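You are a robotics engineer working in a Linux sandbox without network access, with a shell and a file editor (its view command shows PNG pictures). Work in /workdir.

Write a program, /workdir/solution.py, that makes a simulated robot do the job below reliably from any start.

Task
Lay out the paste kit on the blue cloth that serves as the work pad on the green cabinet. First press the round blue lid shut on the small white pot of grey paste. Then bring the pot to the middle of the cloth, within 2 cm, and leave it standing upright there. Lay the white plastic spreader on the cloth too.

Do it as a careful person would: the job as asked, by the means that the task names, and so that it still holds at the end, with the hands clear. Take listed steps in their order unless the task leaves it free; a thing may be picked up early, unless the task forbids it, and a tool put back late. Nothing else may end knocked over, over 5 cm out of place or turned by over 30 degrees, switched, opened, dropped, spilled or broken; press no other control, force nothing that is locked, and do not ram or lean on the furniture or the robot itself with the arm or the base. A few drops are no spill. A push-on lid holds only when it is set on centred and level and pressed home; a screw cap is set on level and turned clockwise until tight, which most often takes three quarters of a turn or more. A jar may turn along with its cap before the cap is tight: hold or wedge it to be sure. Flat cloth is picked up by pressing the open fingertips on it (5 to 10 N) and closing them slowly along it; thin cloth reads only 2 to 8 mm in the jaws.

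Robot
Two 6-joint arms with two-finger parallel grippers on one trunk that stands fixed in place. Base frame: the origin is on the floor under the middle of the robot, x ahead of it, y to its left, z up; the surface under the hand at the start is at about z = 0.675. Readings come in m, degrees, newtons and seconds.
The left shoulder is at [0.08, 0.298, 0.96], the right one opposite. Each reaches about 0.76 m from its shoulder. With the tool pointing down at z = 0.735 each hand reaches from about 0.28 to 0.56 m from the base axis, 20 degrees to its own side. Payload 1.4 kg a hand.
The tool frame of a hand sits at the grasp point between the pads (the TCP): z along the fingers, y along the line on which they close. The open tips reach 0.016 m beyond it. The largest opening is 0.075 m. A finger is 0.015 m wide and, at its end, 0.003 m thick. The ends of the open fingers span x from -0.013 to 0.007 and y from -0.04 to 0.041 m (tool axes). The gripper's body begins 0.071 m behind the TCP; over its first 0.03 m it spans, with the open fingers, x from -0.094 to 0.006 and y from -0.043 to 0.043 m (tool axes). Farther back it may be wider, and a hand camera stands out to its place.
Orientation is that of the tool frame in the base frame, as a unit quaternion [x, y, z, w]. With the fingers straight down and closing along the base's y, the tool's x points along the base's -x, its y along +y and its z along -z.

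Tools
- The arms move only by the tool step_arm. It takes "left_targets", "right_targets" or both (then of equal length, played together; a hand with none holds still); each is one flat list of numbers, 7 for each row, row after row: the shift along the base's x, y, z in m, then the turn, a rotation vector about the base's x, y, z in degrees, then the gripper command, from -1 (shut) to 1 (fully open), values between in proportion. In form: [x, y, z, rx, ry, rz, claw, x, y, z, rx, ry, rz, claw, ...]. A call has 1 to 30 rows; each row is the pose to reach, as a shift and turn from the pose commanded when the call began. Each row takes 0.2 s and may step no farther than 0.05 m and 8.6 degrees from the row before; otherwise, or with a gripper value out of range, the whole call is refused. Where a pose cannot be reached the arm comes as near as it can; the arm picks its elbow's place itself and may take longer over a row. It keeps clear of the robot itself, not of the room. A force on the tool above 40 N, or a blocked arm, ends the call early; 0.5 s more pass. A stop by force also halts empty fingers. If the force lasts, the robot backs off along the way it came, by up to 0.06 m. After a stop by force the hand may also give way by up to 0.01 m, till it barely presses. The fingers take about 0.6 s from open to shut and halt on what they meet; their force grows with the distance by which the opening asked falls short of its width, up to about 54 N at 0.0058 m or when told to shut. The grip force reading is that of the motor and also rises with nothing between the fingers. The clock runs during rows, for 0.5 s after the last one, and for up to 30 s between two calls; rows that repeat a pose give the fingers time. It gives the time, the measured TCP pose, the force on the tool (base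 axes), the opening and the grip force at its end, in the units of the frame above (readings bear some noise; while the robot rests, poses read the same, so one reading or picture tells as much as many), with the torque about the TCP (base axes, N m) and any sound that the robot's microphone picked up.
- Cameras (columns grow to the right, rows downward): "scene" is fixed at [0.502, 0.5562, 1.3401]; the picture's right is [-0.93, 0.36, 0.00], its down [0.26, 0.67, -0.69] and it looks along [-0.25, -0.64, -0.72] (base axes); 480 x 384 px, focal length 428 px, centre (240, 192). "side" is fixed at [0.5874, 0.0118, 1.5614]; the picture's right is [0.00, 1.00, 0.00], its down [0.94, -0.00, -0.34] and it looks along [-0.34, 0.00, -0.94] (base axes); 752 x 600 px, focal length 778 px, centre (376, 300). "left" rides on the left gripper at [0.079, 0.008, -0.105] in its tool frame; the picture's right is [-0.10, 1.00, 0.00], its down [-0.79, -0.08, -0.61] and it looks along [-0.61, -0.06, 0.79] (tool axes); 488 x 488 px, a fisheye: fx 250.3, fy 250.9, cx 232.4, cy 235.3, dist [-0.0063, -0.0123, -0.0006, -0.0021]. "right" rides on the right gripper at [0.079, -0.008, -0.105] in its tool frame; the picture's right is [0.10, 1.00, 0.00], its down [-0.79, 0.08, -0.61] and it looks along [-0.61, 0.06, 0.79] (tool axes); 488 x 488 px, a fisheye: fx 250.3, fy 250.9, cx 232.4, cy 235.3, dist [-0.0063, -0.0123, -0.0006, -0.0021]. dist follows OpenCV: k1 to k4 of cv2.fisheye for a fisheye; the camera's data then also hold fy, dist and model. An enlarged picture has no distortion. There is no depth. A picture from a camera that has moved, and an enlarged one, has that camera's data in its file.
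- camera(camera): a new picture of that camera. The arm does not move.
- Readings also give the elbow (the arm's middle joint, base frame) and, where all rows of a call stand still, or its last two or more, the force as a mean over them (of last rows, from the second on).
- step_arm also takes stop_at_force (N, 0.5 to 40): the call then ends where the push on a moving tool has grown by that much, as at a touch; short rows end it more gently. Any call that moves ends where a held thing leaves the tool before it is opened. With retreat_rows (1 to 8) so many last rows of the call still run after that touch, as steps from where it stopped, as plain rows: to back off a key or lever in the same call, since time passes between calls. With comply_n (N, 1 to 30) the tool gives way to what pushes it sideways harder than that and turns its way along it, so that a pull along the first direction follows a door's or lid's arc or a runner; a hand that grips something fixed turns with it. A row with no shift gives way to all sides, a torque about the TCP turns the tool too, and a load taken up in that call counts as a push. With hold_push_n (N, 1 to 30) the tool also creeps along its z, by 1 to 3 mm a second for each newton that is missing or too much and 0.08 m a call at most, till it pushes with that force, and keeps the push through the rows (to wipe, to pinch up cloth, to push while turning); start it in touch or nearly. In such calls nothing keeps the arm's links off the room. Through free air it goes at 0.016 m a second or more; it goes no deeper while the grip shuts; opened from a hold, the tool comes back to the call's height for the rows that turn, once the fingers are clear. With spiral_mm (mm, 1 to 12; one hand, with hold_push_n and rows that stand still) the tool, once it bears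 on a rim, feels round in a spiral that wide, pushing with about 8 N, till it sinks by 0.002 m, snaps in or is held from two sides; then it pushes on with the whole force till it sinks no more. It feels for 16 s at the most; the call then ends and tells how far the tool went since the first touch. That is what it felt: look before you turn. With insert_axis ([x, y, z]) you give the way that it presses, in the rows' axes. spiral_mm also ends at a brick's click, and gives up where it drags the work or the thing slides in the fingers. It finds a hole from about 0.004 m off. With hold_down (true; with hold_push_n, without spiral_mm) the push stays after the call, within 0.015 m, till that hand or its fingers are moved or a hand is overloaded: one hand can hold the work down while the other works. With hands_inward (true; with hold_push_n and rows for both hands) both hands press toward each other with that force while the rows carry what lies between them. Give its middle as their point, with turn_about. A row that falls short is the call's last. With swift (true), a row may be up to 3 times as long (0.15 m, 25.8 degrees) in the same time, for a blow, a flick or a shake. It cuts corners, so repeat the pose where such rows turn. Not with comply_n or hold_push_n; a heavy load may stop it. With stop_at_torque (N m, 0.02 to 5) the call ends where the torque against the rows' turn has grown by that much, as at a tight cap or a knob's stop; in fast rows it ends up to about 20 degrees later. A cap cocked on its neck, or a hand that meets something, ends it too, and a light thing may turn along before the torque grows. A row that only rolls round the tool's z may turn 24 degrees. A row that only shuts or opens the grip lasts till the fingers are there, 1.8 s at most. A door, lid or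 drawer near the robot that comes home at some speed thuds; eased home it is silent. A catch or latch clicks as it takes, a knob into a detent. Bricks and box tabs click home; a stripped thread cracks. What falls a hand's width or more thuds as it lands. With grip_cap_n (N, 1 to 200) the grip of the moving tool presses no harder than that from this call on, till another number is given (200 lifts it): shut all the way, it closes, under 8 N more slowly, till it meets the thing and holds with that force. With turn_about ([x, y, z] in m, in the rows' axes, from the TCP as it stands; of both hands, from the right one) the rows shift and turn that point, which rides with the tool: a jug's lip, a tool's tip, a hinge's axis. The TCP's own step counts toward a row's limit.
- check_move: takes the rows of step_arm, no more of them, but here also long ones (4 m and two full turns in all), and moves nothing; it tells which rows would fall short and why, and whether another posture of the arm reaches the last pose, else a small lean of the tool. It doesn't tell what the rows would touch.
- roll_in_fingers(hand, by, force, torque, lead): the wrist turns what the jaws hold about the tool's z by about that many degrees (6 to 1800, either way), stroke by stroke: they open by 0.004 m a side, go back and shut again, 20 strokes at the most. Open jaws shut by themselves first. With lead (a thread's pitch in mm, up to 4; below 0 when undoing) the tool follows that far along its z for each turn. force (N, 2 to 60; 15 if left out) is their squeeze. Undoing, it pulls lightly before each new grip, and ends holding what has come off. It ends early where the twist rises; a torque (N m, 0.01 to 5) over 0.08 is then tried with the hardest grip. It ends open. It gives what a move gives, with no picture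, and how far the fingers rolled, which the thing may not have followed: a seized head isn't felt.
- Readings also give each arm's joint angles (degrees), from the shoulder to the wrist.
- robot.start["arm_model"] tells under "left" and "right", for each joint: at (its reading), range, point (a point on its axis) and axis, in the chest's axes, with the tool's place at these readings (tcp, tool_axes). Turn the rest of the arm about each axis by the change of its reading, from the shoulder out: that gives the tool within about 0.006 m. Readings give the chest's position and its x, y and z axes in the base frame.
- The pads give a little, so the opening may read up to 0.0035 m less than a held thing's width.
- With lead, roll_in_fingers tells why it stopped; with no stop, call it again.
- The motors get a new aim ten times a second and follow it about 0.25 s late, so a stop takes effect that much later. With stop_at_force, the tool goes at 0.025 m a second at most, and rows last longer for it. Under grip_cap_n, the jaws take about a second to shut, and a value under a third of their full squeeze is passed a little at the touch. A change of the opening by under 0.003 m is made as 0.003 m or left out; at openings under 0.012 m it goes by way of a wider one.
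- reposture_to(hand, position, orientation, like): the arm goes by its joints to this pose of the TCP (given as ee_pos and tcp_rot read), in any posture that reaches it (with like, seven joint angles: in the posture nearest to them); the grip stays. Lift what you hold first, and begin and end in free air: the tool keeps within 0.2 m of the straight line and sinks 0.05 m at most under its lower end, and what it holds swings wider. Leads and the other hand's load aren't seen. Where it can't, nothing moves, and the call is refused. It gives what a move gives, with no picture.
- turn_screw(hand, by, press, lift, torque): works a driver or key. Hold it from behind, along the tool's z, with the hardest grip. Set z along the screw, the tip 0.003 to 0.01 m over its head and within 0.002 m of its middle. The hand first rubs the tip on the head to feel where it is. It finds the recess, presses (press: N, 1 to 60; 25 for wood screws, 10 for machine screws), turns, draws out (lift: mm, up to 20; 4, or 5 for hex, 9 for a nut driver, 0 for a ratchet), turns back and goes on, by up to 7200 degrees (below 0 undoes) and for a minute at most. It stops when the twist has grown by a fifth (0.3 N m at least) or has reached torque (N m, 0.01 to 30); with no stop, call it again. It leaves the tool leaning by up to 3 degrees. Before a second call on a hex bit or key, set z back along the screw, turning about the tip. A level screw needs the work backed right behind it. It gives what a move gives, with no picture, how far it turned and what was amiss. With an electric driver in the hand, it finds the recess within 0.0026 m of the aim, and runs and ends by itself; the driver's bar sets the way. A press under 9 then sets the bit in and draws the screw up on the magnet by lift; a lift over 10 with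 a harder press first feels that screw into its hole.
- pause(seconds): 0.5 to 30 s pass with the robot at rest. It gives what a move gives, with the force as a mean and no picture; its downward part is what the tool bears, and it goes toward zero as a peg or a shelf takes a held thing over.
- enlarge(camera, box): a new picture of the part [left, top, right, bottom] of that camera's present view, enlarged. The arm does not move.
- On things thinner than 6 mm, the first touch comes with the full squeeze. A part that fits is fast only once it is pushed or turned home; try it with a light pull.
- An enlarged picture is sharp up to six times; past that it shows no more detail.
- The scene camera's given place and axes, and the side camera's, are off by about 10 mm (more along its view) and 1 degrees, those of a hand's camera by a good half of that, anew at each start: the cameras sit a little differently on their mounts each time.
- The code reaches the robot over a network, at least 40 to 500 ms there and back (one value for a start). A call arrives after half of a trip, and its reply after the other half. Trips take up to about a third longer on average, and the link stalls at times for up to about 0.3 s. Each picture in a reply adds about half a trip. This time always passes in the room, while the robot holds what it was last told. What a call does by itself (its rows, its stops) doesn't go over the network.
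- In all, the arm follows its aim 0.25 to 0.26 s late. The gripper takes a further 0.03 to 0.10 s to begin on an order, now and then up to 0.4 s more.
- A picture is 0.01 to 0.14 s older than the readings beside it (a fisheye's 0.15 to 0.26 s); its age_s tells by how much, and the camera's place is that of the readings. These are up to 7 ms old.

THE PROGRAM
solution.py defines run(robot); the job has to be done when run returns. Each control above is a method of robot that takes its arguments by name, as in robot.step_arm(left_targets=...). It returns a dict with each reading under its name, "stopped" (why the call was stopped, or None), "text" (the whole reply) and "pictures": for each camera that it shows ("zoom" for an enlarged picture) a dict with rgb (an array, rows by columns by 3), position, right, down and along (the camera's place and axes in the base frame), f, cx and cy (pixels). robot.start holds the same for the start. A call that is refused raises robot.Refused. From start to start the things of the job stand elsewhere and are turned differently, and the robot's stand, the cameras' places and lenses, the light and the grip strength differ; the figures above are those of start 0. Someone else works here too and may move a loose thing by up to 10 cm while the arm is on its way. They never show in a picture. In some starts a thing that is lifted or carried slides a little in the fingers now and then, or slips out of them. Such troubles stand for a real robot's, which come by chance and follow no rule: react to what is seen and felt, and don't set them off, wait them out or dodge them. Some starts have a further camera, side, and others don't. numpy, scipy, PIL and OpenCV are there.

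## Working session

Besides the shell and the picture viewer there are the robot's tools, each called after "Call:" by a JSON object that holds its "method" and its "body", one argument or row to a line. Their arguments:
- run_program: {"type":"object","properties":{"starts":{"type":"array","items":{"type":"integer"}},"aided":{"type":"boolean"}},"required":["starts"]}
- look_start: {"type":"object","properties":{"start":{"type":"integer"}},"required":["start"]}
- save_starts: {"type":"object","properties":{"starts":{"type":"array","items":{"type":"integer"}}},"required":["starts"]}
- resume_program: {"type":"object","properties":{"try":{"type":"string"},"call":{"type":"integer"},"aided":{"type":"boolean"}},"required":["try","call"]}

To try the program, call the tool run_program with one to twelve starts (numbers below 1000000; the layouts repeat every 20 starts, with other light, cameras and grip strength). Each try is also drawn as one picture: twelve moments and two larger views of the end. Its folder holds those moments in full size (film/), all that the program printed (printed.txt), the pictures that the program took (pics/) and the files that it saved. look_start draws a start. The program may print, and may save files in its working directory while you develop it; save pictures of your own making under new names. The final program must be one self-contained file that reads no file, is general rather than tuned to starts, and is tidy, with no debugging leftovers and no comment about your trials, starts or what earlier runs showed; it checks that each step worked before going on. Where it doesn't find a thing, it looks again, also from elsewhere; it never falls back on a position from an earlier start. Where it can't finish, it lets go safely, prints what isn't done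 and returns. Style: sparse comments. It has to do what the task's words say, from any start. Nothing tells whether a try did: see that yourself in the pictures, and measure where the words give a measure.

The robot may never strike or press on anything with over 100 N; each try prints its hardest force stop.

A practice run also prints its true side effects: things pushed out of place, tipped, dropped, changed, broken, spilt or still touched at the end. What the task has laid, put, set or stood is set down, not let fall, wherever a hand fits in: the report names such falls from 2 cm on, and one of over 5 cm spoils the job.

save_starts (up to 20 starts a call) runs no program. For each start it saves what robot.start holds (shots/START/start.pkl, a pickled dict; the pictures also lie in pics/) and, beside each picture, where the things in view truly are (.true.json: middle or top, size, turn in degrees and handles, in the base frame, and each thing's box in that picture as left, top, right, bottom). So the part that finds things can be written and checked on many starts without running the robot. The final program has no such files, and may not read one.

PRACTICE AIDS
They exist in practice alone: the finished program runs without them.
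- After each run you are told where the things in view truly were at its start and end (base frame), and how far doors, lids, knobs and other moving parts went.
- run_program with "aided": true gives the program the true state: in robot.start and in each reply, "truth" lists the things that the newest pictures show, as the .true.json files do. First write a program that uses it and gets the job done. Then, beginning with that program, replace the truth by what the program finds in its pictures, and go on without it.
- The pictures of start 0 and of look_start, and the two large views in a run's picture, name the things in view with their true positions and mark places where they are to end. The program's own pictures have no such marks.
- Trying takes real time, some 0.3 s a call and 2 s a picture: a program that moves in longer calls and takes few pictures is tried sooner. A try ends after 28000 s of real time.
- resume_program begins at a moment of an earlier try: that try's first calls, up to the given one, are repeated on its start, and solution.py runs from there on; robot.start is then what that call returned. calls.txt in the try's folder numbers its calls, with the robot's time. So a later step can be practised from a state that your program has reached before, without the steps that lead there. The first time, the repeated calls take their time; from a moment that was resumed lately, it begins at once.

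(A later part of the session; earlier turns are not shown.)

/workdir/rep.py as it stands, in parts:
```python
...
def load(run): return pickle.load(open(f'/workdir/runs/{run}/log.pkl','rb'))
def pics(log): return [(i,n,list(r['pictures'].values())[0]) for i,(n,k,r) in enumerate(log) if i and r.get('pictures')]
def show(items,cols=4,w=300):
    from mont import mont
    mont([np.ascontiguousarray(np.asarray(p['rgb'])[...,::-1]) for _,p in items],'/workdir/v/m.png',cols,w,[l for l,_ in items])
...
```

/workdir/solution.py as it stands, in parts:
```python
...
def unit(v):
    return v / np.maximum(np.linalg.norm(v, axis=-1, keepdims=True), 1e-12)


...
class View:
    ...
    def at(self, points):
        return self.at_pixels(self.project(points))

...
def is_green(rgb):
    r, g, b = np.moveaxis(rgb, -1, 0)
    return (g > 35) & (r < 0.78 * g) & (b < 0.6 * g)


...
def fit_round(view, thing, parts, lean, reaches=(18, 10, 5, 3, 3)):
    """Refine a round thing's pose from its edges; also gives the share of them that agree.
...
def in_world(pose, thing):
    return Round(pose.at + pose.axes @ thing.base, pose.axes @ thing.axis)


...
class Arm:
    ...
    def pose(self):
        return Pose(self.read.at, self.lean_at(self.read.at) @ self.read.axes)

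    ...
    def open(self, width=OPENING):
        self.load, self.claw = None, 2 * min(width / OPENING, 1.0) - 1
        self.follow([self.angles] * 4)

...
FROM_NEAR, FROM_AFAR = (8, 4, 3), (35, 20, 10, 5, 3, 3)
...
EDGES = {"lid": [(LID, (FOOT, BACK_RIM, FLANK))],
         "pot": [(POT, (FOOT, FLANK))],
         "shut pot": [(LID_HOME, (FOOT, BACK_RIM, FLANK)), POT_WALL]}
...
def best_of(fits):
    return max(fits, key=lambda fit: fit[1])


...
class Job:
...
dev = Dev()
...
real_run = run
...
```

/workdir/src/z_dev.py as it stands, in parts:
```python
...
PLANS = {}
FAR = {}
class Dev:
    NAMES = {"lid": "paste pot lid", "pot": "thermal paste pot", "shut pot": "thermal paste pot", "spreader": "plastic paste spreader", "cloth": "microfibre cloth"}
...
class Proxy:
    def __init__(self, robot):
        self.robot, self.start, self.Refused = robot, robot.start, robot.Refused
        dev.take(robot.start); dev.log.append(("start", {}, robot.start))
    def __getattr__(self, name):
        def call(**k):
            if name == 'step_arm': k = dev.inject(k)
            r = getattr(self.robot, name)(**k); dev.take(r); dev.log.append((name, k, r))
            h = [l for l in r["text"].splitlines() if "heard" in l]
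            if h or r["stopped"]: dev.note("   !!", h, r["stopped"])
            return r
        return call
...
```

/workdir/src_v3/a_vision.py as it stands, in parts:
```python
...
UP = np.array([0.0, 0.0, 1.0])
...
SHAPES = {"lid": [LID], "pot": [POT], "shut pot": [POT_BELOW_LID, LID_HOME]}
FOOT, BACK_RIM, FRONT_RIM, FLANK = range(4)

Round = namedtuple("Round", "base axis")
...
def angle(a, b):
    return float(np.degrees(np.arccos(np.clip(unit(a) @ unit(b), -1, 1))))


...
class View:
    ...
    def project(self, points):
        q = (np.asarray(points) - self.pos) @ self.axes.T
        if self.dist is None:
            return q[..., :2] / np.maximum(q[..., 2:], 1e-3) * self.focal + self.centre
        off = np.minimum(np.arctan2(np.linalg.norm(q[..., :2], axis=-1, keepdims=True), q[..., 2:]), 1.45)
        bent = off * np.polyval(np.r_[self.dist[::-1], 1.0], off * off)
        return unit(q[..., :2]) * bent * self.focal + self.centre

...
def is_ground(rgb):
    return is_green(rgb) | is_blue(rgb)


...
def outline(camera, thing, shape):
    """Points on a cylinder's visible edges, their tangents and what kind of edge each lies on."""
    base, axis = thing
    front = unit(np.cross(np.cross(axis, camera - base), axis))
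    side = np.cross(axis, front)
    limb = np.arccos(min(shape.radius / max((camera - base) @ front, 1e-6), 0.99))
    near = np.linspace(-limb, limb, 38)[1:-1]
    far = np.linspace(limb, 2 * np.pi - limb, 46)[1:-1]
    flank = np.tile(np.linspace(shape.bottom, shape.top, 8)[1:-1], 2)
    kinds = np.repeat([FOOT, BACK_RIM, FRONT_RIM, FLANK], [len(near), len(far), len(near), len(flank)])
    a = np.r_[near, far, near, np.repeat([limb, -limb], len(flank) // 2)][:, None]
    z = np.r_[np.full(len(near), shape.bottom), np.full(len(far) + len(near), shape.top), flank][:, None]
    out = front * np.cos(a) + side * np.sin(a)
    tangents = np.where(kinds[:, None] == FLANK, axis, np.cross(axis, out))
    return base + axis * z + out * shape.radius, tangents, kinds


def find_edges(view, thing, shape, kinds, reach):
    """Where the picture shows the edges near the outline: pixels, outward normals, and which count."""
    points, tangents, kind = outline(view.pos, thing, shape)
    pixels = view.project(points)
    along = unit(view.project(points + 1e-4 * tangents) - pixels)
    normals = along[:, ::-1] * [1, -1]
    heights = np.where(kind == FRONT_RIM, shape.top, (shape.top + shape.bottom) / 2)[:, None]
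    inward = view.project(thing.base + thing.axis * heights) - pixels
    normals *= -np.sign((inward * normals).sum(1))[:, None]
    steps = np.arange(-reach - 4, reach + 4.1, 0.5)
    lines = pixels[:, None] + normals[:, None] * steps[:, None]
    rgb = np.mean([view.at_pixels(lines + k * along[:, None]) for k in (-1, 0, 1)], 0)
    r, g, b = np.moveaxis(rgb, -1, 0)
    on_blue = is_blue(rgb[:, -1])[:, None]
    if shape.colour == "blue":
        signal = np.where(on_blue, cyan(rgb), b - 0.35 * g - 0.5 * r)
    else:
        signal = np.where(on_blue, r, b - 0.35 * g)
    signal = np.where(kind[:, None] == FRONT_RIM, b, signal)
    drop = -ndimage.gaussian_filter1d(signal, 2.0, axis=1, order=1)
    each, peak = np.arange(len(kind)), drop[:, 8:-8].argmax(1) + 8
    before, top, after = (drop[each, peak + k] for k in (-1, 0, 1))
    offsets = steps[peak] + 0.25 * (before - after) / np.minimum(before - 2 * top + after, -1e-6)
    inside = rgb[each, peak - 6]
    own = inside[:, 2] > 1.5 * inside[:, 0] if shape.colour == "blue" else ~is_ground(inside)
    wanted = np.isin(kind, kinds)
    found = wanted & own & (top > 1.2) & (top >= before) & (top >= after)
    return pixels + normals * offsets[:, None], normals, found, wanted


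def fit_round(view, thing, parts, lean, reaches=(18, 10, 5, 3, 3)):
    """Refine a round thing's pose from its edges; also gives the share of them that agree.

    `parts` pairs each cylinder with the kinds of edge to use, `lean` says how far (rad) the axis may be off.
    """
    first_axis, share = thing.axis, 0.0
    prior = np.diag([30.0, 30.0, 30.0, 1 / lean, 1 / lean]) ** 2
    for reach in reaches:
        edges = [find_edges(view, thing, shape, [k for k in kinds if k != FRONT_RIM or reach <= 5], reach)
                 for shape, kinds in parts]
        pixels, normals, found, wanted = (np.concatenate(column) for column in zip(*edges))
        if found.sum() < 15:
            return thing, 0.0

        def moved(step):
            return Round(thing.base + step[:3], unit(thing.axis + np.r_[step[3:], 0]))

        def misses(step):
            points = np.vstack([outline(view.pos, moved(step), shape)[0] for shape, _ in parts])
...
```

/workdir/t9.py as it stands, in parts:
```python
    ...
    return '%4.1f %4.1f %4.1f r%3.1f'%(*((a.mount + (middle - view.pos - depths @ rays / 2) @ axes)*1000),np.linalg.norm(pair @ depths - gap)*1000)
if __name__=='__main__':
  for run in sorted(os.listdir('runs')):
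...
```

```bash
cd /workdir && grep "grasp\|tips\|measure\|pick\|grip" runs/023_start7884/notes.txt | cut -c1-150 | head -24; cat > t15.py <<'E'
from rep import *
L=load('023_start7884')
P=[(f'{i}',p) for i,n,p in pics(L) if n=='enlarge']
show(P[:6],3,420)
E
python3 t15.py
```

```text
[7 10.9]   tips [0.7 4.4 0.7] 0.234
[7 10.9]   measure lid [ 0.2 -1.9 -0.5] [1.  1.7] [0.913 0.435] from near [12.3 13.2  0.5]
[7 10.9] pick lid 33 None [-10.9 -12.9 -50.2] true [ -9.5 -14.3 -51.6]
[10 15.1]   measure lid [ 1.7 -1.  -0.7] [-0.391  0.447] [0.87 0.87] from near [-0.4  1.1 -0.3]
[10 15.1] pick lid 33 0 [ 1.  -2.2  0.3] true [ 2.1 -2.7 -1.4]
[11 17.8]   grip 0.0478
[14 21.7]   grasp [-4.   1.3  0.3] [ 0.168 -0.451  0.081] [0.446 0.435]
[32 51.0]   tips [0.7 4.4 0.7] 1.09e-13
[32 51.0]   measure lid [ 1.2  0.7 -0.7] [ 0.346 -0.379] [0.913 0.435] from near [10.8 11.5 -0.1]
[32 51.0] pick lid 33 None [-12.5 -12.2 -50.8] true [-11.4 -13.8 -52.7]
[35 55.2]   measure lid [ 2.3  0.2 -0.6] [-0.308  0.315] [0.87 0.87] from near [-0.674  0.096 -0.009]
[35 55.2] pick lid 33 0 [ 0.334 -0.711 -0.264] true [ 0.8 -2.3 -2.1]
[36 57.9]   grip 0.0478
[39 61.6]   grasp [-2.1  0.5  0.7] [0.152 0.187 0.025] [0.435 0.446]
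[56 89.6]   tips [0.7 4.4 0.5] 0.177
[56 89.6]   measure lid [ 0.9  1.3 -0.7] [ 0.4   -0.354] [0.913 0.457] from near [11.1  9.7  0. ]
[56 89.6] pick lid 33 None [-12.4 -10.8 -50.1] true [-11.1 -13.  -52. ]
[59 93.8]   measure lid [ 1.9 -0.2 -0.7] [-0.429  0.37 ] [0.848 0.848] from near [-0.5  1.1  0.1]
[59 93.8] pick lid 33 0 [-0.8 -1.  -1.2] true [ 0.1 -2.2 -2.9]
[60 96.6]   grip 0.0478
[63 100.4]   grasp [-2.5  0.6  0.1] [ 0.827 -0.305  0.237] [0.478 0.478]
[80 128.3]   tips [0.7 4.4 0.5] 0.177
[80 128.3]   measure lid [ 1.2  0.9 -0.6] [ 0.365 -0.396] [0.935 0.446] from near [11.1 10.9 -0.2]
[80 128.3] pick lid 33 None [-12.3 -12.2 -49.7] true [-11.2 -13.9 -51.7]
```

View /workdir/v/m.png

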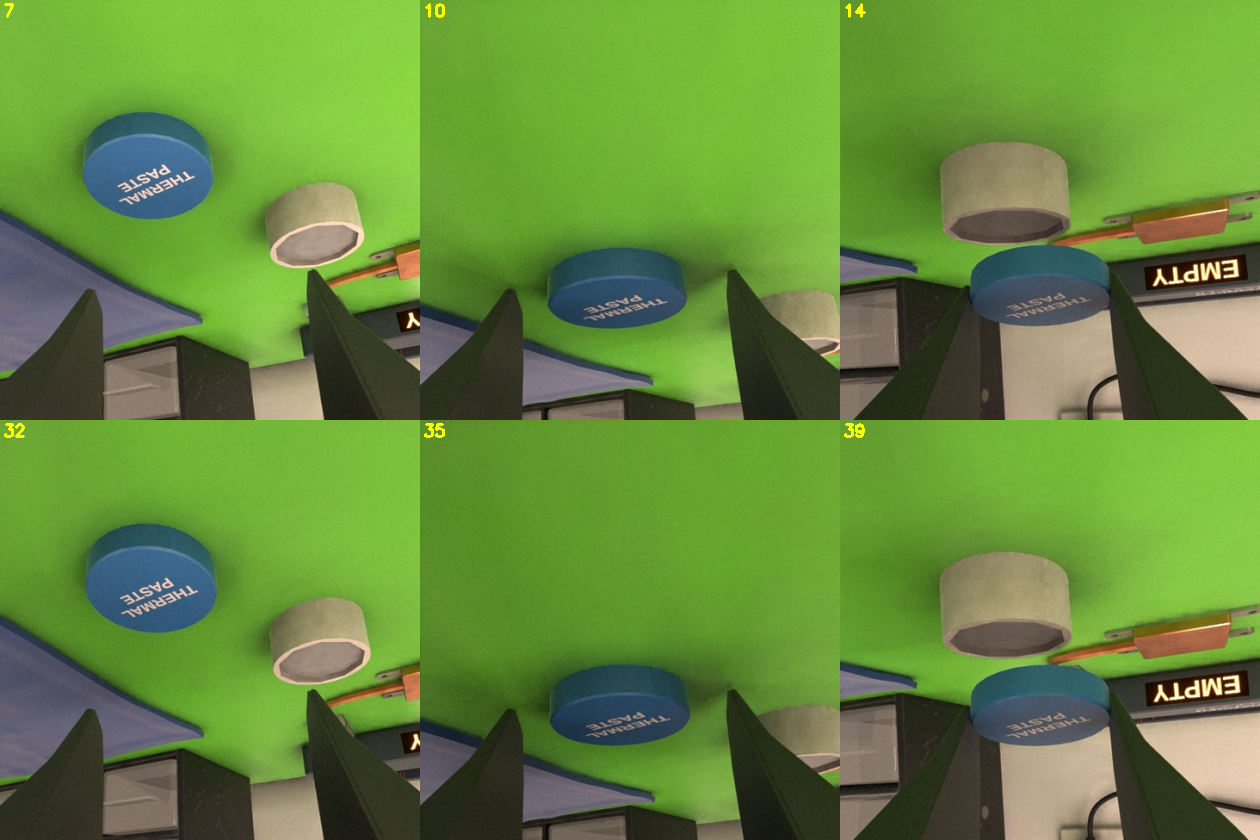

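```bash
cd /workdir && cat > t16.py <<'E'
"""replay logs, collect the inputs of measure_grasp and measure"""
import pickle,glob,copy,sys,io,contextlib
import solution as S
from solution import *
dev.note=lambda *a:None
dev.choose=lambda job:None
class End(Exception): pass
class Fake:
    class Refused(Exception): pass
    def __init__(s,L): s.L=L; s.i=0; s.start=L[0][2]
    def __getattr__(s,name):
        def call(**k):
            s.i+=1
            if s.i>=len(s.L) or s.L[s.i][0]!=name: raise End(name)
            return s.L[s.i][2]
        return call
out=[]
og=Job.measure_grasp; om=Job.measure
def pack(v):
    v=copy.copy(v); v.rgb=v.rgb.astype(np.uint8); return v
def mg(self,arm,view):
    out.append(('grasp',run_,self.robot.i,pack(view),in_world(arm.pose,self.grasp),arm.load,angle(arm.pose.axes[:,2],-UP)))
    return og(self,arm,view)
def mm(self,arm,view,name,near,axis=UP):
    out.append(('measure',run_,self.robot.i,pack(view),Round(near,axis),name,angle(arm.pose.axes[:,2],-UP)))
    return om(self,arm,view,name,near,axis)
Job.measure_grasp=mg; Job.measure=mm
for d in sorted(sum((glob.glob(f'runs/{p}*') for p in sys.argv[1:]),[])):
    run_=d[5:]
    if run_ in('019_start4','019_start10'): continue
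    dev.cameras=(lambda n:n[-1:]) if run_.startswith('021') else (lambda n:n)
    f=Fake(pickle.load(open(d+'/log.pkl','rb')))
    try:
        with contextlib.redirect_stdout(io.StringIO()): S.real_run(f)
    except End as e: print(run_,'deviates at',f.i,len(f.L))
pickle.dump(out,open('fits.pkl','wb')); print(len(out))
E
time python3 t16.py 019 020 021 023; sed -n '/^def find_edges/,/^def fit_round/p' src/a_vision.py | grep -n "own\|signal"
```

```text
16:        signal = np.where(on_blue, cyan(rgb), b - 0.35 * g - 0.5 * r)
18:        signal = np.where(on_blue, r, b - 0.35 * g)
19:    signal = np.where(kind[:, None] == FRONT_RIM, b, signal)
20:    drop = -ndimage.gaussian_filter1d(signal, 2.0, axis=1, order=1)
25:    own = inside[:, 2] > 1.5 * inside[:, 0] if shape.colour == "blue" else ~is_ground(inside)
27:    found = wanted & own & (top > 1.2) & (top >= before) & (top >= after)Traceback (most recent call last):
  File "/workdir/t16.py", line 34, in <module>
    with contextlib.redirect_stdout(io.StringIO()): S.real_run(f)
                                                    ~~~~~~~~~~^^^
  File "/workdir/solution.py", line 1125, in run
    while steps and job.attempt(steps[0][0]):
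                    ~~~~~~~~~~~^^^^^^^^^^^^^
  File "/workdir/solution.py", line 921, in attempt
    step()
    ~~~~^^
  File "/workdir/solution.py", line 1201, in shut_pot
    far = FAR.pop(int(os.getcwd().split('start')[-1]), None)
                  ~~~^^^^^^^^^^^^^^^^^^^^^^^^^^^^^^^^
ValueError: invalid literal for int() with base 10: '/workdir'

real	0m0.715s
user	0m0.608s
sys	0m0.049s
```

```bash
cd /workdir && sed -i 's/^og=Job.measure_grasp/Job.shut_pot=first_shut\nog=Job.measure_grasp/' t16.py && time python3 t16.py 019 020 021 023; cat > t17.py <<'E'
from solution import *
import pickle
F=pickle.load(open('fits.pkl','rb'))
R=[]
for kind,run,i,v,exp,name,pitch in F:
    if kind!='grasp': continue
    v.rgb=v.rgb.astype(np.float32)
    th,sh=best_of([fit_round(v,exp,EDGES[name],0.1,r) for r in (FROM_NEAR,FROM_AFAR)])
    top=0.010 if name=='lid' else 0.023
    front=unit(np.cross(np.cross(th.axis,v.pos-th.base),th.axis));side=np.cross(th.axis,front)
    a=np.radians(np.linspace(120,240,9))[:,None]
    c=v.at(th.base+th.axis*top+0.02*(front*np.cos(a)+side*np.sin(a)))
    R.append((round(sh,2),run,i,name,round(pitch),np.round(np.percentile(c[:,2]/c[:,0],[10,50]),2),np.round(np.median(c,0))))
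R.sort(key=lambda r:r[0])
for r in R[:22]: print(*r)
print(sorted(r[5][0] for r in R)[:30])
E
python3 t17.py
```

```text
353
0.42 023_start7884 138 lid 48 [1.12 1.2 ] [78. 83. 93.]
0.45 023_start7884 14 lid 48 [1.13 1.19] [78. 83. 92.]
0.45 023_start7884 39 lid 48 [1.18 1.22] [ 85.  91. 102.]
0.46 023_start7884 166 lid 48 [1.18 1.19] [80. 87. 97.]
0.47 023_start7884 87 lid 48 [1.17 1.21] [ 84.  90. 102.]
0.48 023_start7884 63 lid 48 [1.16 1.22] [80. 87. 99.]
0.48 023_start7884 111 lid 48 [1.17 1.23] [ 87.  93. 107.]
0.56 021_start115 69 shut pot 14 [1.84 2.39] [ 47.  78. 104.]
0.56 021_start131 52 shut pot 15 [1.83 2.12] [50. 72. 99.]
0.58 021_start124 59 shut pot 15 [2.   2.84] [32. 57. 82.]
0.59 019_start47 31 shut pot 21 [2.39 2.76] [ 37.  68. 103.]
0.59 021_start126 54 shut pot 15 [1.72 2.47] [34. 58. 81.]
0.6 020_start111 58 shut pot 15 [2.05 2.62] [37. 62. 93.]
0.6 021_start113 46 shut pot 15 [1.75 2.19] [ 48.  72. 100.]
0.61 019_start34 27 shut pot 23 [2.23 2.63] [34. 56. 88.]
0.61 020_start104 48 shut pot 15 [2.22 3.12] [31. 60. 89.]
0.61 021_start118 34 shut pot 23 [2.4  2.91] [31. 60. 90.]
0.62 020_start100 29 shut pot 15 [2.56 2.91] [ 38.  72. 114.]
0.63 019_start17 30 shut pot 27 [2.41 3.12] [29. 57. 90.]
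0.63 020_start105 30 shut pot 15 [2.18 2.4 ] [39. 63. 93.]
0.63 021_start115 36 shut pot 20 [2.12 2.79] [ 36.  70. 101.]
0.64 019_start11 31 shut pot 25 [2.2  3.07] [23. 45. 69.]
[np.float64(1.12), np.float64(1.13), np.float64(1.16), np.float64(1.17), np.float64(1.17), np.float64(1.18), np.float64(1.18), np.float64(1.35), np.float64(1.37), np.float64(1.39), np.float64(1.41), np.float64(1.43), np.float64(1.44), np.float64(1.48), np.float64(1.48), np.float64(1.49), np.float64(1.5), np.float64(1.51), np.float64(1.51), np.float64(1.51), np.float64(1.52), np.float64(1.52), np.float64(1.53), np.float64(1.54), np.float64(1.54), np.float64(1.54), np.float64(1.54), np.float64(1.54), np.float64(1.55), np.float64(1.55)]
real	2m3.188s
user	1m59.493s
sys	0m1.689s
```

```bash
cd /workdir && nproc && cat > t18.py <<'E'
import solution as S, inspect, pickle, copy, sys
from solution import *
from multiprocessing import Pool
np.set_printoptions(precision=2,suppress=True,linewidth=200)
F=pickle.load(open('fits.pkl','rb'))
G={}
for kind,run,i,v,exp,name,pitch in F:
    rgb=v.rgb.astype(float); m=is_green(rgb)
    if m.sum()>20000 and (run not in G): G[run]=np.median(rgb[m],0)
A=np.array([[g[0]/g[1],g[2]/g[1],g[1]] for g in G.values()])
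print('green r/g b/g g: min',A.min(0),'median',np.median(A,0),'max',A.max(0),'7884',G['023_start7884']/G['023_start7884'][1])
src=inspect.getsource(S.find_edges)
old="inside[:, 2] > 1.5 * inside[:, 0]"
assert old in src
VAR={'1.5':old,'1.2':"inside[:, 2] > 1.2 * inside[:, 0]",'1.0':"inside[:, 2] > inside[:, 0]",'0.9':"inside[:, 2] > 0.9 * inside[:, 0]",'ng':"~is_green(inside)"}
def work(a):
    var,cast,j=a
    exec(src.replace(old,VAR[var]),S.__dict__)
    kind,run,i,v,exp,name,pitch=F[j]
    v=copy.copy(v); v.rgb=np.clip(v.rgb.astype(np.float32)*np.array(cast,np.float32),0,255)
    th,sh=best_of([fit_round(v,exp,EDGES[name],0.1,r) for r in (FROM_NEAR,FROM_AFAR)])
    return np.r_[sh,th.base,th.axis]
if __name__=='__main__':
    J=[j for j,f in enumerate(F) if f[0]=='grasp' and f[5]=='lid' and (f[6]>42 or j%3==0)]
    print(len(J))
    with Pool(8) as p:
        ref=np.array(p.map(work,[('1.2',(1,1,1),j) for j in J]))
        for cast in ((1,1,1),(1.12,1,0.88),(0.88,1,1.12)):
            for var in VAR:
                R=np.array(p.map(work,[(var,cast,j) for j in J]))
                d=np.linalg.norm(R[:,1:4]-ref[:,1:4],axis=1)*1000
                print(cast,var,'share',np.sort(R[:,0])[[0,1,3,8,20]],'moved mm',np.sort(d)[[-20,-8,-3,-2,-1]])
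E
time python3 t18.py
```

```text
2
green r/g b/g g: min [  0.5   0.3 128. ] median [  0.54   0.34 160.  ] max [  0.64   0.37 193.  ] 7884 [0.64 1.   0.31]
63
(1, 1, 1) 1.5 share [0.42 0.45 0.46 0.74 0.83] moved mm [0.1  0.32 0.89 1.43 1.95]
(1, 1, 1) 1.2 share [0.72 0.74 0.75 0.83 0.85] moved mm [0. 0. 0. 0. 0.]
(1, 1, 1) 1.0 share [0.82 0.83 0.83 0.84 0.86] moved mm [0.   0.02 0.13 0.15 0.15]
(1, 1, 1) 0.9 share [0.82 0.83 0.83 0.84 0.86] moved mm [0.   0.02 0.13 0.15 0.15]
(1, 1, 1) ng share [0.82 0.83 0.83 0.84 0.86] moved mm [0.   0.02 0.13 0.15 0.15]
(1.12, 1, 0.88) 1.5 share [0.32 0.32 0.34 0.38 0.48] moved mm [0.53 1.32 4.42 5.47 8.46]
(1.12, 1, 0.88) 1.2 share [0.39 0.41 0.45 0.65 0.83] moved mm [0.33 0.67 1.68 1.76 1.79]
(1.12, 1, 0.88) 1.0 share [0.62 0.63 0.65 0.83 0.87] moved mm [0.32 0.38 0.43 0.45 0.59]
(1.12, 1, 0.88) 0.9 share [0.8  0.82 0.83 0.85 0.87] moved mm [0.32 0.38 0.43 0.45 0.59]
(1.12, 1, 0.88) ng share [0.83 0.84 0.85 0.85 0.87] moved mm [0.32 0.37 0.43 0.44 0.6 ]
(0.88, 1, 1.12) 1.5 share [0.6  0.7  0.72 0.74 0.79] moved mm [0.27 0.42 0.5  0.51 0.53]
(0.88, 1, 1.12) 1.2 share [0.64 0.65 0.73 0.74 0.82] moved mm [0.29 0.42 0.52 0.53 0.56]
(0.88, 1, 1.12) 1.0 share [0.64 0.65 0.73 0.74 0.82] moved mm [0.28 0.42 0.52 0.53 0.56]
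(0.88, 1, 1.12) 0.9 share [0.64 0.65 0.73 0.74 0.82] moved mm [0.28 0.42 0.52 0.53 0.56]
(0.88, 1, 1.12) ng share [0.64 0.65 0.73 0.74 0.82] moved mm [0.28 0.42 0.5  0.53 0.56]
real	0m43.427s
user	1m23.268s
sys	0m0.465s
```

```bash
cd /workdir && cat > t19.py <<'E'
from solution import *
import glob,json,re
from PIL import Image
np.set_printoptions(precision=2,suppress=True,linewidth=200)
seen={}
for d in sorted(glob.glob('runs/*')): seen.setdefault(int(d.split('start')[-1]),d)
R={c:[] for c in('scene','side','left','right')}
for s,d in seen.items():
    for c in R:
        try: rgb=np.asarray(Image.open(f'{d}/pics/000_{c}.png').convert('RGB')).astype(float)
        except FileNotFoundError: continue
        r,g,b=np.moveaxis(rgb,-1,0)
        m=(g>50)&(r<0.85*g)&(b<0.6*g); bl=(b>45)&(b>1.1*g)&(b>1.25*r)
        w=(g>110)&(r>0.75*g)&(r<1.35*g)&(b>0.65*g)&(b<1.3*g)
        if min(m.sum(),bl.sum(),w.sum())<1500: continue
        f=lambda m:[np.median(r[m]/g[m]),np.median(b[m]/g[m])]
        R[c].append([s,*f(m),*f(bl),*f(w)])
for c,A in R.items():
    A=np.array(A); X=A[:,1:]
    print(c,len(A),'  green r,b | cloth r,b | white r,b')
    print('  min',X.min(0),'med',np.median(X,0),'max',X.max(0))
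    L=np.log(X); print('  sd%',L.std(0)*100,' after green balance',(L[:,2:]-np.tile(L[:,:2],2)).std(0)*100)
    print('  7884',X[A[:,0]==7884])
E
python3 t19.py
```

```text
scene 74   green r,b | cloth r,b | white r,b
  min [0.5  0.31 0.52 1.45 0.94 0.87] med [0.57 0.38 0.67 1.71 1.02 0.96] max [0.65 0.47 0.83 1.91 1.12 1.05]
  sd% [ 5.   10.71 11.89  7.07  3.33  3.42]  after green balance [14.35  5.57  2.89  9.4 ]
  7884 [[0.56 0.34 0.67 1.65 1.01 0.92]]
side 74   green r,b | cloth r,b | white r,b
  min [0.53 0.34 0.51 1.67 0.95 0.89] med [0.58 0.38 0.56 1.82 1.02 0.95] max [0.62 0.45 0.64 2.08 1.09 1.08]
  sd% [3.76 6.63 4.61 3.62 3.11 3.5 ]  after green balance [2.72 4.71 1.68 4.44]
  7884 [[0.57 0.38 0.56 1.8  1.01 0.95]]
left 74   green r,b | cloth r,b | white r,b
  min [0.5  0.32 0.61 1.28 0.93 0.86] med [0.56 0.36 0.73 1.61 1.01 0.96] max [0.68 0.4  0.98 1.85 1.16 1.05]
  sd% [4.88 5.76 9.24 8.09 3.86 3.85]  after green balance [7.15 9.63 1.89 3.87]
  7884 [[0.68 0.35 0.98 1.28 1.16 0.86]]
right 74   green r,b | cloth r,b | white r,b
  min [0.52 0.31 0.53 1.64 0.94 0.87] med [0.56 0.38 0.6  1.79 1.   0.96] max [0.61 0.42 0.66 2.   1.06 1.05]
  sd% [3.27 5.45 4.67 3.89 2.77 3.56]  after green balance [2.42 4.36 1.5  3.16]
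  7884 [[0.61 0.37 0.66 1.7  1.06 0.92]]
```

```bash
cd /workdir && grep -n "FRONT_RIM" src/*.py | cut -c1-60 && python3 - <<'E'
def edit(p,pairs):
    s=open(p).read()
    for a,b in pairs:
        assert s.count(a)==1,(a,s.count(a))
        s=s.replace(a,b)
    open(p,'w').write(s)
edit('/workdir/src/a_vision.py',[
("FOOT, BACK_RIM, FRONT_RIM, FLANK = range(4)","FOOT, BACK_RIM, FLANK = range(3)"),
('''    kinds = np.repeat([FOOT, BACK_RIM, FRONT_RIM, FLANK], [len(near), len(far), len(near), len(flank)])
    a = np.r_[near, far, near, np.repeat([limb, -limb], len(flank) // 2)][:, None]
    z = np.r_[np.full(len(near), shape.bottom), np.full(len(far) + len(near), shape.top), flank][:, None]
''','''    kinds = np.repeat([FOOT, BACK_RIM, FLANK], [len(near), len(far), len(flank)])
    a = np.r_[near, far, np.repeat([limb, -limb], len(flank) // 2)][:, None]
    z = np.r_[np.full(len(near), shape.bottom), np.full(len(far), shape.top), flank][:, None]
'''),
('''    heights = np.where(kind == FRONT_RIM, shape.top, (shape.top + shape.bottom) / 2)[:, None]
    inward = view.project(thing.base + thing.axis * heights) - pixels
''','''    inward = view.project(thing.base + thing.axis * (shape.top + shape.bottom) / 2) - pixels
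'''),
('''    signal = np.where(kind[:, None] == FRONT_RIM, b, signal)
''',''),
('''    own = inside[:, 2] > 1.5 * inside[:, 0] if shape.colour == "blue" else ~is_ground(inside)
''','''    # At a grazing angle the lid's top mirrors the room and loses its blue.
    bluish = inside[:, 2] > np.where(kind == BACK_RIM, 0.9, 1.4) * inside[:, 0]
    own = bluish if shape.colour == "blue" else ~is_ground(inside)
'''),
('''        edges = [find_edges(view, thing, shape, [k for k in kinds if k != FRONT_RIM or reach <= 5], reach)
                 for shape, kinds in parts]
''','''        edges = [find_edges(view, thing, shape, kinds, reach) for shape, kinds in parts]
''')])
edit('/workdir/src/z_dev.py',[
("FAR = {}","FAR = {}\nCAST = {24: (1.14, 1, 0.88), 26: (0.87, 1, 1.13), 33: (1.14, 1, 0.88), 22: (0.87, 1, 1.13), 39: (1.15, 1, 1.0)}"),
('''        self.robot, self.start, self.Refused = robot, robot.start, robot.Refused
''','''        self.robot, self.start, self.Refused = robot, self.tint(robot.start), robot.Refused
'''),
('''    def __getattr__(self, name):
''','''    def tint(self, r):
        import os
        cast = CAST.get(int(os.getcwd().split('start')[-1]))
        if cast:
            for p in (r.get("pictures") or {}).values(): p["rgb"] = np.clip(np.asarray(p["rgb"]) * np.array(cast), 0, 255).astype(np.uint8)
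        return r
    def __getattr__(self, name):
'''),
("r = getattr(self.robot, name)(**k);","r = self.tint(getattr(self.robot, name)(**k));")])
E
python3 build.py dev; python3 t17.py | head -8 | cut -c1-100
```

```text
src/a_vision.py:22:FOOT, BACK_RIM, FRONT_RIM, FLANK = range(
src/a_vision.py:273:    kinds = np.repeat([FOOT, BACK_RIM, F
src/a_vision.py:287:    heights = np.where(kind == FRONT_RIM
src/a_vision.py:299:    signal = np.where(kind[:, None] == F
src/a_vision.py:319:        edges = [find_edges(view, thing,
1217 lines
0.56 021_start115 69 shut pot 14 [1.84 2.39] [ 47.  78. 105.]
0.57 021_start131 52 shut pot 15 [1.83 2.12] [50. 72. 99.]
0.58 021_start124 59 shut pot 15 [2.   2.84] [32. 57. 82.]
0.59 019_start47 31 shut pot 21 [2.39 2.76] [ 37.  68. 103.]
0.59 021_start126 54 shut pot 15 [1.72 2.48] [34. 58. 81.]
0.6 020_start104 48 shut pot 15 [2.22 3.12] [31. 60. 89.]
0.6 020_start111 58 shut pot 15 [2.05 2.62] [37. 62. 93.]
0.6 021_start113 46 shut pot 15 [1.75 2.19] [ 48.  72. 100.]
```

Call:
{"method": "run_program", "body": {
  "starts": [7884,24,26,33,22,39],
  "aided": true
}}

```text
start 7884: the program ran to its end; ended at 153 s after 95 calls; force stops 0; side effects: none; picture: runs/024_start7884/film.png
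truly, at the start (base frame, m): thermal paste pot middle [0.611, 0.115, 0.685], turned 58.0 degrees; microfibre cloth middle [0.551, -0.161, 0.678], its own corners [[0.386, 0.008, 0.678], [0.383, -0.315, 0.679], [0.706, -0.323, 0.678], [0.708, 0.0, 0.68]], 100% lying open; plastic paste spreader middle [0.402, 0.115, 0.678], turned -101.0 degrees; paste pot lid middle [0.54, 0.07, 0.68], turned -90.0 degrees; wireless card middle [0.78, -0.095, 0.761], turned -90.0 degrees; top second small parts cabinet drawer middle [0.815, -0.192, 0.923], slid to 0.0 (shut 0.0, open 0.125); top left small parts cabinet drawer middle [0.815, -0.095, 0.923], slid to 0.0 (shut 0.0, open 0.125); second second small parts cabinet drawer middle [0.815, -0.192, 0.85], slid to 0.0 (shut 0.0, open 0.125)
truly, at the end (base frame, m): thermal paste pot middle [0.552, -0.159, 0.69], turned 28.0 degrees; microfibre cloth middle [0.55, -0.161, 0.678], its own corners [[0.386, 0.009, 0.678], [0.383, -0.315, 0.679], [0.706, -0.323, 0.678], [0.708, 0.0, 0.68]], 100% lying open; plastic paste spreader middle [0.462, -0.062, 0.683], turned -43.0 degrees; paste pot lid middle [0.552, -0.159, 0.698], turned -113.0 degrees
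truly, parts that move: top second small parts cabinet drawer slides from 0 (shut) to 125 (open) mm: 0 at the start, 0 to 0 on the way, 0 at the end; top left small parts cabinet drawer slides from 0 (shut) to 125 (open) mm: 0 at the start, 0 to 0 on the way, 0 at the end; second second small parts cabinet drawer slides from 0 (shut) to 125 (open) mm: 0 at the start, 0 to 0 on the way, 0 at the end; charge button slides from 0 (shut) to 2 (open) mm: -0 at the start, -0 to -0 on the way, -0 at the end; third left small parts cabinet drawer slides from 0 (shut) to 125 (open) mm: 0 at the start, 0 to 0 on the way, 0 at the end; bottom left small parts cabinet drawer slides from 0 (shut) to 125 (open) mm: 0 at the start, 0 to 0 on the way, 0 at the end; second left small parts cabinet drawer slides from 0 (shut) to 125 (open) mm: 0 at the start, 0 to 0 on the way, 0 at the end; third second small parts cabinet drawer slides from 0 (shut) to 125 (open) mm: 0 at the start, 0 to 0 on the way, 0 at the end
Done.

start 24: the program ran to its end; ended at 181 s after 98 calls; force stops 0; side effects: none; picture: runs/024_start24/film.png
truly, at the start (base frame, m): thermal paste pot middle [0.611, 0.115, 0.685], turned 58.0 degrees; microfibre cloth middle [0.551, -0.161, 0.678], its own corners [[0.386, 0.008, 0.678], [0.383, -0.315, 0.679], [0.706, -0.323, 0.678], [0.708, 0.0, 0.68]], 100% lying open; plastic paste spreader middle [0.402, 0.116, 0.678], turned -101.0 degrees; paste pot lid middle [0.54, 0.07, 0.68], turned -90.0 degrees; top second small parts cabinet drawer middle [0.815, -0.191, 0.923], slid to 0.0 (shut 0.0, open 0.125); second second small parts cabinet drawer middle [0.815, -0.191, 0.85], slid to 0.0 (shut 0.0, open 0.125); wireless card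 middle [0.78, -0.094, 0.761], turned -90.0 degrees; top third small parts cabinet drawer middle [0.815, -0.288, 0.923], slid to 0.0 (shut 0.0, open 0.125); top left small parts cabinet drawer middle [0.815, -0.094, 0.923], slid to 0.0 (shut 0.0, open 0.125); second third small parts cabinet drawer middle [0.815, -0.288, 0.85], slid to 0.0 (shut 0.0, open 0.125)
truly, at the end (base frame, m): thermal paste pot middle [0.55, -0.157, 0.69], turned 31.0 degrees; microfibre cloth middle [0.551, -0.161, 0.678], its own corners [[0.386, 0.008, 0.678], [0.383, -0.315, 0.679], [0.706, -0.323, 0.678], [0.708, 0.0, 0.68]], 100% lying open; plastic paste spreader middle [0.467, -0.048, 0.683], turned -40.0 degrees; paste pot lid middle [0.55, -0.157, 0.698], turned -112.0 degrees
truly, parts that move: top second small parts cabinet drawer slides from 0 (shut) to 125 (open) mm: 0 at the start, 0 to 0 on the way, 0 at the end; second second small parts cabinet drawer slides from 0 (shut) to 125 (open) mm: 0 at the start, 0 to 0 on the way, 0 at the end; top third small parts cabinet drawer slides from 0 (shut) to 125 (open) mm: 0 at the start, 0 to 0 on the way, 0 at the end; top left small parts cabinet drawer slides from 0 (shut) to 125 (open) mm: 0 at the start, 0 to 0 on the way, 0 at the end; second third small parts cabinet drawer slides from 0 (shut) to 125 (open) mm: 0 at the start, 0 to 0 on the way, 0 at the end; charge button slides from 0 (shut) to 2 (open) mm: -0 at the start, -0 to -0 on the way, -0 at the end; third left small parts cabinet drawer slides from 0 (shut) to 125 (open) mm: 0 at the start, 0 to 0 on the way, 0 at the end; bottom left small parts cabinet drawer slides from 0 (shut) to 125 (open) mm: 0 at the start, 0 to 0 on the way, 0 at the end
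Done.

start 26: the program ran to its end; ended at 147 s after 96 calls; force stops 0; side effects: none; picture: runs/024_start26/film.png
truly, at the start (base frame, m): thermal paste pot middle [0.62, 0.179, 0.685], turned -65.0 degrees; microfibre cloth middle [0.551, -0.111, 0.678], its own corners [[0.386, 0.058, 0.678], [0.383, -0.265, 0.679], [0.706, -0.273, 0.678], [0.708, 0.05, 0.68]], 100% lying open; plastic paste spreader middle [0.418, 0.17, 0.678], turned -101.0 degrees; paste pot lid middle [0.54, 0.12, 0.68], turned -90.0 degrees; laptop processor middle [0.776, -0.142, 0.761], turned -90.0 degrees; top second small parts cabinet drawer middle [0.815, -0.142, 0.923], slid to 0.0 (shut 0.0, open 0.125); wireless card middle [0.78, -0.045, 0.761], turned -90.0 degrees; second second small parts cabinet drawer middle [0.815, -0.142, 0.85], slid to 0.0 (shut 0.0, open 0.125)
truly, at the end (base frame, m): thermal paste pot middle [0.552, -0.109, 0.69], turned -94.0 degrees; microfibre cloth middle [0.551, -0.111, 0.678], its own corners [[0.392, 0.059, 0.678], [0.383, -0.264, 0.679], [0.706, -0.273, 0.678], [0.707, 0.05, 0.68]], 100% lying open; plastic paste spreader middle [0.532, 0.004, 0.684], turned -31.0 degrees; paste pot lid middle [0.552, -0.109, 0.698], turned -110.0 degrees
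truly, parts that move: top second small parts cabinet drawer slides from 0 (shut) to 125 (open) mm: 0 at the start, 0 to 0 on the way, 0 at the end; second second small parts cabinet drawer slides from 0 (shut) to 125 (open) mm: 0 at the start, 0 to 0 on the way, 0 at the end; bottom left small parts cabinet drawer slides from 0 (shut) to 125 (open) mm: 0 at the start, 0 to 0 on the way, 0 at the end; third left small parts cabinet drawer slides from 0 (shut) to 125 (open) mm: 0 at the start, 0 to 0 on the way, 0 at the end; second left small parts cabinet drawer slides from 0 (shut) to 125 (open) mm: 0 at the start, 0 to 0 on the way, 0 at the end; top left small parts cabinet drawer slides from 0 (shut) to 125 (open) mm: 0 at the start, 0 to 0 on the way, 0 at the end; charge button slides from 0 (shut) to 2 (open) mm: -0 at the start, -0 to -0 on the way, -0 at the end; bottom second small parts cabinet drawer slides from 0 (shut) to 125 (open) mm: 0 at the start, 0 to 0 on the way, 0 at the end
Done.

start 33: the program ran to its end; ended at 187 s after 98 calls; force stops 0; side effects: none; picture: runs/024_start33/film.png
truly, at the start (base frame, m): thermal paste pot middle [0.624, 0.207, 0.685], turned 126.0 degrees; microfibre cloth middle [0.551, -0.111, 0.678], its own corners [[0.386, 0.058, 0.678], [0.383, -0.265, 0.679], [0.706, -0.273, 0.678], [0.708, 0.05, 0.68]], 100% lying open; plastic paste spreader middle [0.469, 0.191, 0.678], turned -80.0 degrees; paste pot lid middle [0.54, 0.12, 0.68], turned -90.0 degrees; top second small parts cabinet drawer middle [0.815, -0.142, 0.923], slid to 0.0 (shut 0.0, open 0.125); wireless card middle [0.78, -0.045, 0.761], turned -90.0 degrees; second second small parts cabinet drawer middle [0.815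, -0.142, 0.85], slid to 0.0 (shut 0.0, open 0.125); top left small parts cabinet drawer middle [0.815, -0.045, 0.923], slid to 0.0 (shut 0.0, open 0.125)
truly, at the end (base frame, m): thermal paste pot middle [0.551, -0.11, 0.69], turned 96.0 degrees; microfibre cloth middle [0.551, -0.111, 0.678], its own corners [[0.387, 0.059, 0.678], [0.383, -0.265, 0.679], [0.706, -0.273, 0.678], [0.708, 0.05, 0.68]], 100% lying open; plastic paste spreader middle [0.528, 0.0, 0.683], turned -33.0 degrees; paste pot lid middle [0.551, -0.11, 0.698], turned -111.0 degrees
truly, parts that move: top second small parts cabinet drawer slides from 0 (shut) to 125 (open) mm: 0 at the start, 0 to 0 on the way, 0 at the end; second second small parts cabinet drawer slides from 0 (shut) to 125 (open) mm: 0 at the start, 0 to 0 on the way, 0 at the end; top left small parts cabinet drawer slides from 0 (shut) to 125 (open) mm: 0 at the start, 0 to 0 on the way, 0 at the end; charge button slides from 0 (shut) to 2 (open) mm: -0 at the start, -0 to -0 on the way, -0 at the end; third left small parts cabinet drawer slides from 0 (shut) to 125 (open) mm: 0 at the start, 0 to 0 on the way, 0 at the end; bottom left small parts cabinet drawer slides from 0 (shut) to 125 (open) mm: 0 at the start, 0 to 0 on the way, 0 at the end; second left small parts cabinet drawer slides from 0 (shut) to 125 (open) mm: 0 at the start, 0 to 0 on the way, 0 at the end; bottom second small parts cabinet drawer slides from 0 (shut) to 125 (open) mm: 0 at the start, 0 to 0 on the way, 0 at the end
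Done.

start 22: the program ran to its end; ended at 105 s after 67 calls; force stops 0; side effects: none; picture: runs/024_start22/film.png
truly, at the start (base frame, m): thermal paste pot middle [0.478, 0.239, 0.685], turned -167.0 degrees; microfibre cloth middle [0.451, -0.061, 0.678], its own corners [[0.286, 0.108, 0.678], [0.283, -0.215, 0.679], [0.606, -0.223, 0.678], [0.608, 0.1, 0.68]], 100% lying open; plastic paste spreader middle [0.312, 0.257, 0.678], turned -127.0 degrees; paste pot lid middle [0.44, 0.17, 0.68], turned -90.0 degrees; laptop processor middle [0.676, -0.092, 0.761], turned -90.0 degrees; second second small parts cabinet drawer middle [0.715, -0.092, 0.85], slid to 0.0 (shut 0.0, open 0.125); top second small parts cabinet drawer middle [0.715, -0.092, 0.923], slid to 0.0 (shut 0.0, open 0.125); wireless card middle [0.681, 0.005, 0.761], turned -90.0 degrees; second third small parts cabinet drawer middle [0.715, -0.189, 0.85], slid to 0.0 (shut 0.0, open 0.125); top third small parts cabinet drawer middle [0.715, -0.189, 0.923], slid to 0.0 (shut 0.0, open 0.125); coin cell middle [0.696, -0.203, 0.761], turned -40.0 degrees; third second small parts cabinet drawer middle [0.715, -0.092, 0.777], slid to 0.0 (shut 0.0, open 0.125); second left small parts cabinet drawer middle [0.715, 0.005, 0.85], slid to 0.0 (shut 0.0, open 0.125); laptop processor middle [0.716, -0.092, 0.761], turned -90.0 degrees; top left small parts cabinet drawer middle [0.715, 0.005, 0.923], slid to 0.0 (shut 0.0, open 0.125); third third small parts cabinet drawer middle [0.715, -0.189, 0.777], slid to 0.0 (shut 0.0, open 0.125)
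truly, at the end (base frame, m): thermal paste pot middle [0.456, -0.064, 0.69], turned 156.0 degrees; microfibre cloth middle [0.451, -0.061, 0.678], its own corners [[0.286, 0.109, 0.678], [0.283, -0.215, 0.679], [0.606, -0.223, 0.678], [0.608, 0.1, 0.68]], 100% lying open; plastic paste spreader middle [0.496, 0.009, 0.683], turned 146.0 degrees; paste pot lid middle [0.456, -0.064, 0.698], turned -113.0 degrees; top right small parts cabinet drawer middle [0.715, -0.286, 0.923], slid to 0.0 (shut 0.0, open 0.125); second right small parts cabinet drawer middle [0.715, -0.286, 0.85], slid to 0.0 (shut 0.0, open 0.125); copper heat sink middle [0.635, 0.241, 0.68], turned -90.0 degrees; top third small parts cabinet drawer middle [0.715, -0.189, 0.923], slid to 0.0 (shut 0.0, open 0.125); second third small parts cabinet drawer middle [0.715, -0.189, 0.85], slid to 0.0 (shut 0.0, open 0.125); third right small parts cabinet drawer middle [0.715, -0.286, 0.777], slid to 0.0 (shut 0.0, open 0.125); third third small parts cabinet drawer middle [0.715, -0.189, 0.777], slid to 0.0 (shut 0.0, open 0.125)
truly, parts that move: second second small parts cabinet drawer slides from 0 (shut) to 125 (open) mm: 0 at the start, 0 to 0 on the way, 0 at the end; top second small parts cabinet drawer slides from 0 (shut) to 125 (open) mm: 0 at the start, 0 to 0 on the way, 0 at the end; second third small parts cabinet drawer slides from 0 (shut) to 125 (open) mm: 0 at the start, 0 to 0 on the way, 0 at the end; top third small parts cabinet drawer slides from 0 (shut) to 125 (open) mm: 0 at the start, 0 to 0 on the way, 0 at the end; third second small parts cabinet drawer slides from 0 (shut) to 125 (open) mm: 0 at the start, 0 to 0 on the way, 0 at the end; second left small parts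 cabinet drawer slides from 0 (shut) to 125 (open) mm: 0 at the start, 0 to 0 on the way, 0 at the end; top left small parts cabinet drawer slides from 0 (shut) to 125 (open) mm: 0 at the start, 0 to 0 on the way, 0 at the end; third third small parts cabinet drawer slides from 0 (shut) to 125 (open) mm: 0 at the start, 0 to 0 on the way, 0 at the end
Done.

start 39: the program ran to its end; ended at 122 s after 74 calls; force stops 0; side effects: none; picture: runs/024_start39/film.png
truly, at the start (base frame, m): thermal paste pot middle [0.367, 0.199, 0.685], turned 66.0 degrees; microfibre cloth middle [0.451, -0.111, 0.678], its own corners [[0.286, 0.058, 0.678], [0.283, -0.265, 0.679], [0.606, -0.273, 0.678], [0.608, 0.05, 0.68]], 100% lying open; plastic paste spreader middle [0.329, 0.141, 0.678], turned -173.0 degrees; paste pot lid middle [0.44, 0.12, 0.68], turned -90.0 degrees; top second small parts cabinet drawer middle [0.715, -0.142, 0.923], slid to 0.0 (shut 0.0, open 0.125); laptop processor middle [0.676, -0.142, 0.761], turned -90.0 degrees; second second small parts cabinet drawer middle [0.715, -0.142, 0.85], slid to 0.0 (shut 0.0, open 0.125); top left small parts cabinet drawer middle [0.715, -0.045, 0.923], slid to 0.0 (shut 0.0, open 0.125); wireless card middle [0.68, -0.045, 0.761], turned -90.0 degrees; second left small parts cabinet drawer middle [0.715, -0.045, 0.85], slid to 0.0 (shut 0.0, open 0.125); top third small parts cabinet drawer middle [0.715, -0.239, 0.923], slid to 0.0 (shut 0.0, open 0.125); second third small parts cabinet drawer middle [0.715, -0.239, 0.85], slid to 0.0 (shut 0.0, open 0.125); third second small parts cabinet drawer middle [0.715, -0.142, 0.777], slid to 0.0 (shut 0.0, open 0.125); coin cell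 middle [0.696, -0.225, 0.761], turned -90.0 degrees; laptop processor middle [0.716, -0.142, 0.761], turned -90.0 degrees; third left small parts cabinet drawer middle [0.715, -0.045, 0.777], slid to 0.0 (shut 0.0, open 0.125)
truly, at the end (base frame, m): thermal paste pot middle [0.456, -0.116, 0.69], turned 39.0 degrees; microfibre cloth middle [0.451, -0.111, 0.678], its own corners [[0.288, 0.059, 0.678], [0.283, -0.264, 0.679], [0.606, -0.273, 0.678], [0.608, 0.05, 0.68]], 100% lying open; plastic paste spreader middle [0.495, -0.04, 0.683], turned 145.0 degrees; paste pot lid middle [0.456, -0.116, 0.698], turned -111.0 degrees; top right small parts cabinet drawer middle [0.715, -0.336, 0.923], slid to 0.0 (shut 0.0, open 0.125); second right small parts cabinet drawer middle [0.715, -0.336, 0.85], slid to 0.0 (shut 0.0, open 0.125); top third small parts cabinet drawer middle [0.715, -0.239, 0.923], slid to 0.0 (shut 0.0, open 0.125); second third small parts cabinet drawer middle [0.715, -0.239, 0.85], slid to 0.0 (shut 0.0, open 0.125); coin cell middle [0.696, -0.253, 0.761], turned -40.0 degrees; third right small parts cabinet drawer middle [0.715, -0.336, 0.777], slid to 0.0 (shut 0.0, open 0.125); copper heat sink middle [0.635, 0.191, 0.68], turned -90.0 degrees; third third small parts cabinet drawer middle [0.715, -0.239, 0.777], slid to 0.0 (shut 0.0, open 0.125); top second small parts cabinet drawer middle [0.715, -0.142, 0.923], slid to 0.0 (shut 0.0, open 0.125); laptop processor middle [0.676, -0.142, 0.761], turned -90.0 degrees; second second small parts cabinet drawer middle [0.715, -0.142, 0.85], slid to 0.0 (shut 0.0, open 0.125)
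truly, parts that move: top second small parts cabinet drawer slides from 0 (shut) to 125 (open) mm: 0 at the start, 0 to 0 on the way, 0 at the end; second second small parts cabinet drawer slides from 0 (shut) to 125 (open) mm: 0 at the start, 0 to 0 on the way, 0 at the end; top left small parts cabinet drawer slides from 0 (shut) to 125 (open) mm: 0 at the start, 0 to 0 on the way, 0 at the end; second left small parts cabinet drawer slides from 0 (shut) to 125 (open) mm: 0 at the start, 0 to 0 on the way, 0 at the end; top third small parts cabinet drawer slides from 0 (shut) to 125 (open) mm: 0 at the start, 0 to 0 on the way, 0 at the end; second third small parts cabinet drawer slides from 0 (shut) to 125 (open) mm: 0 at the start, 0 to 0 on the way, 0 at the end; third second small parts cabinet drawer slides from 0 (shut) to 125 (open) mm: 0 at the start, 0 to 0 on the way, 0 at the end; third left small parts cabinet drawer slides from 0 (shut) to 125 (open) mm: 0 at the start, 0 to 0 on the way, 0 at the end
Done.
```

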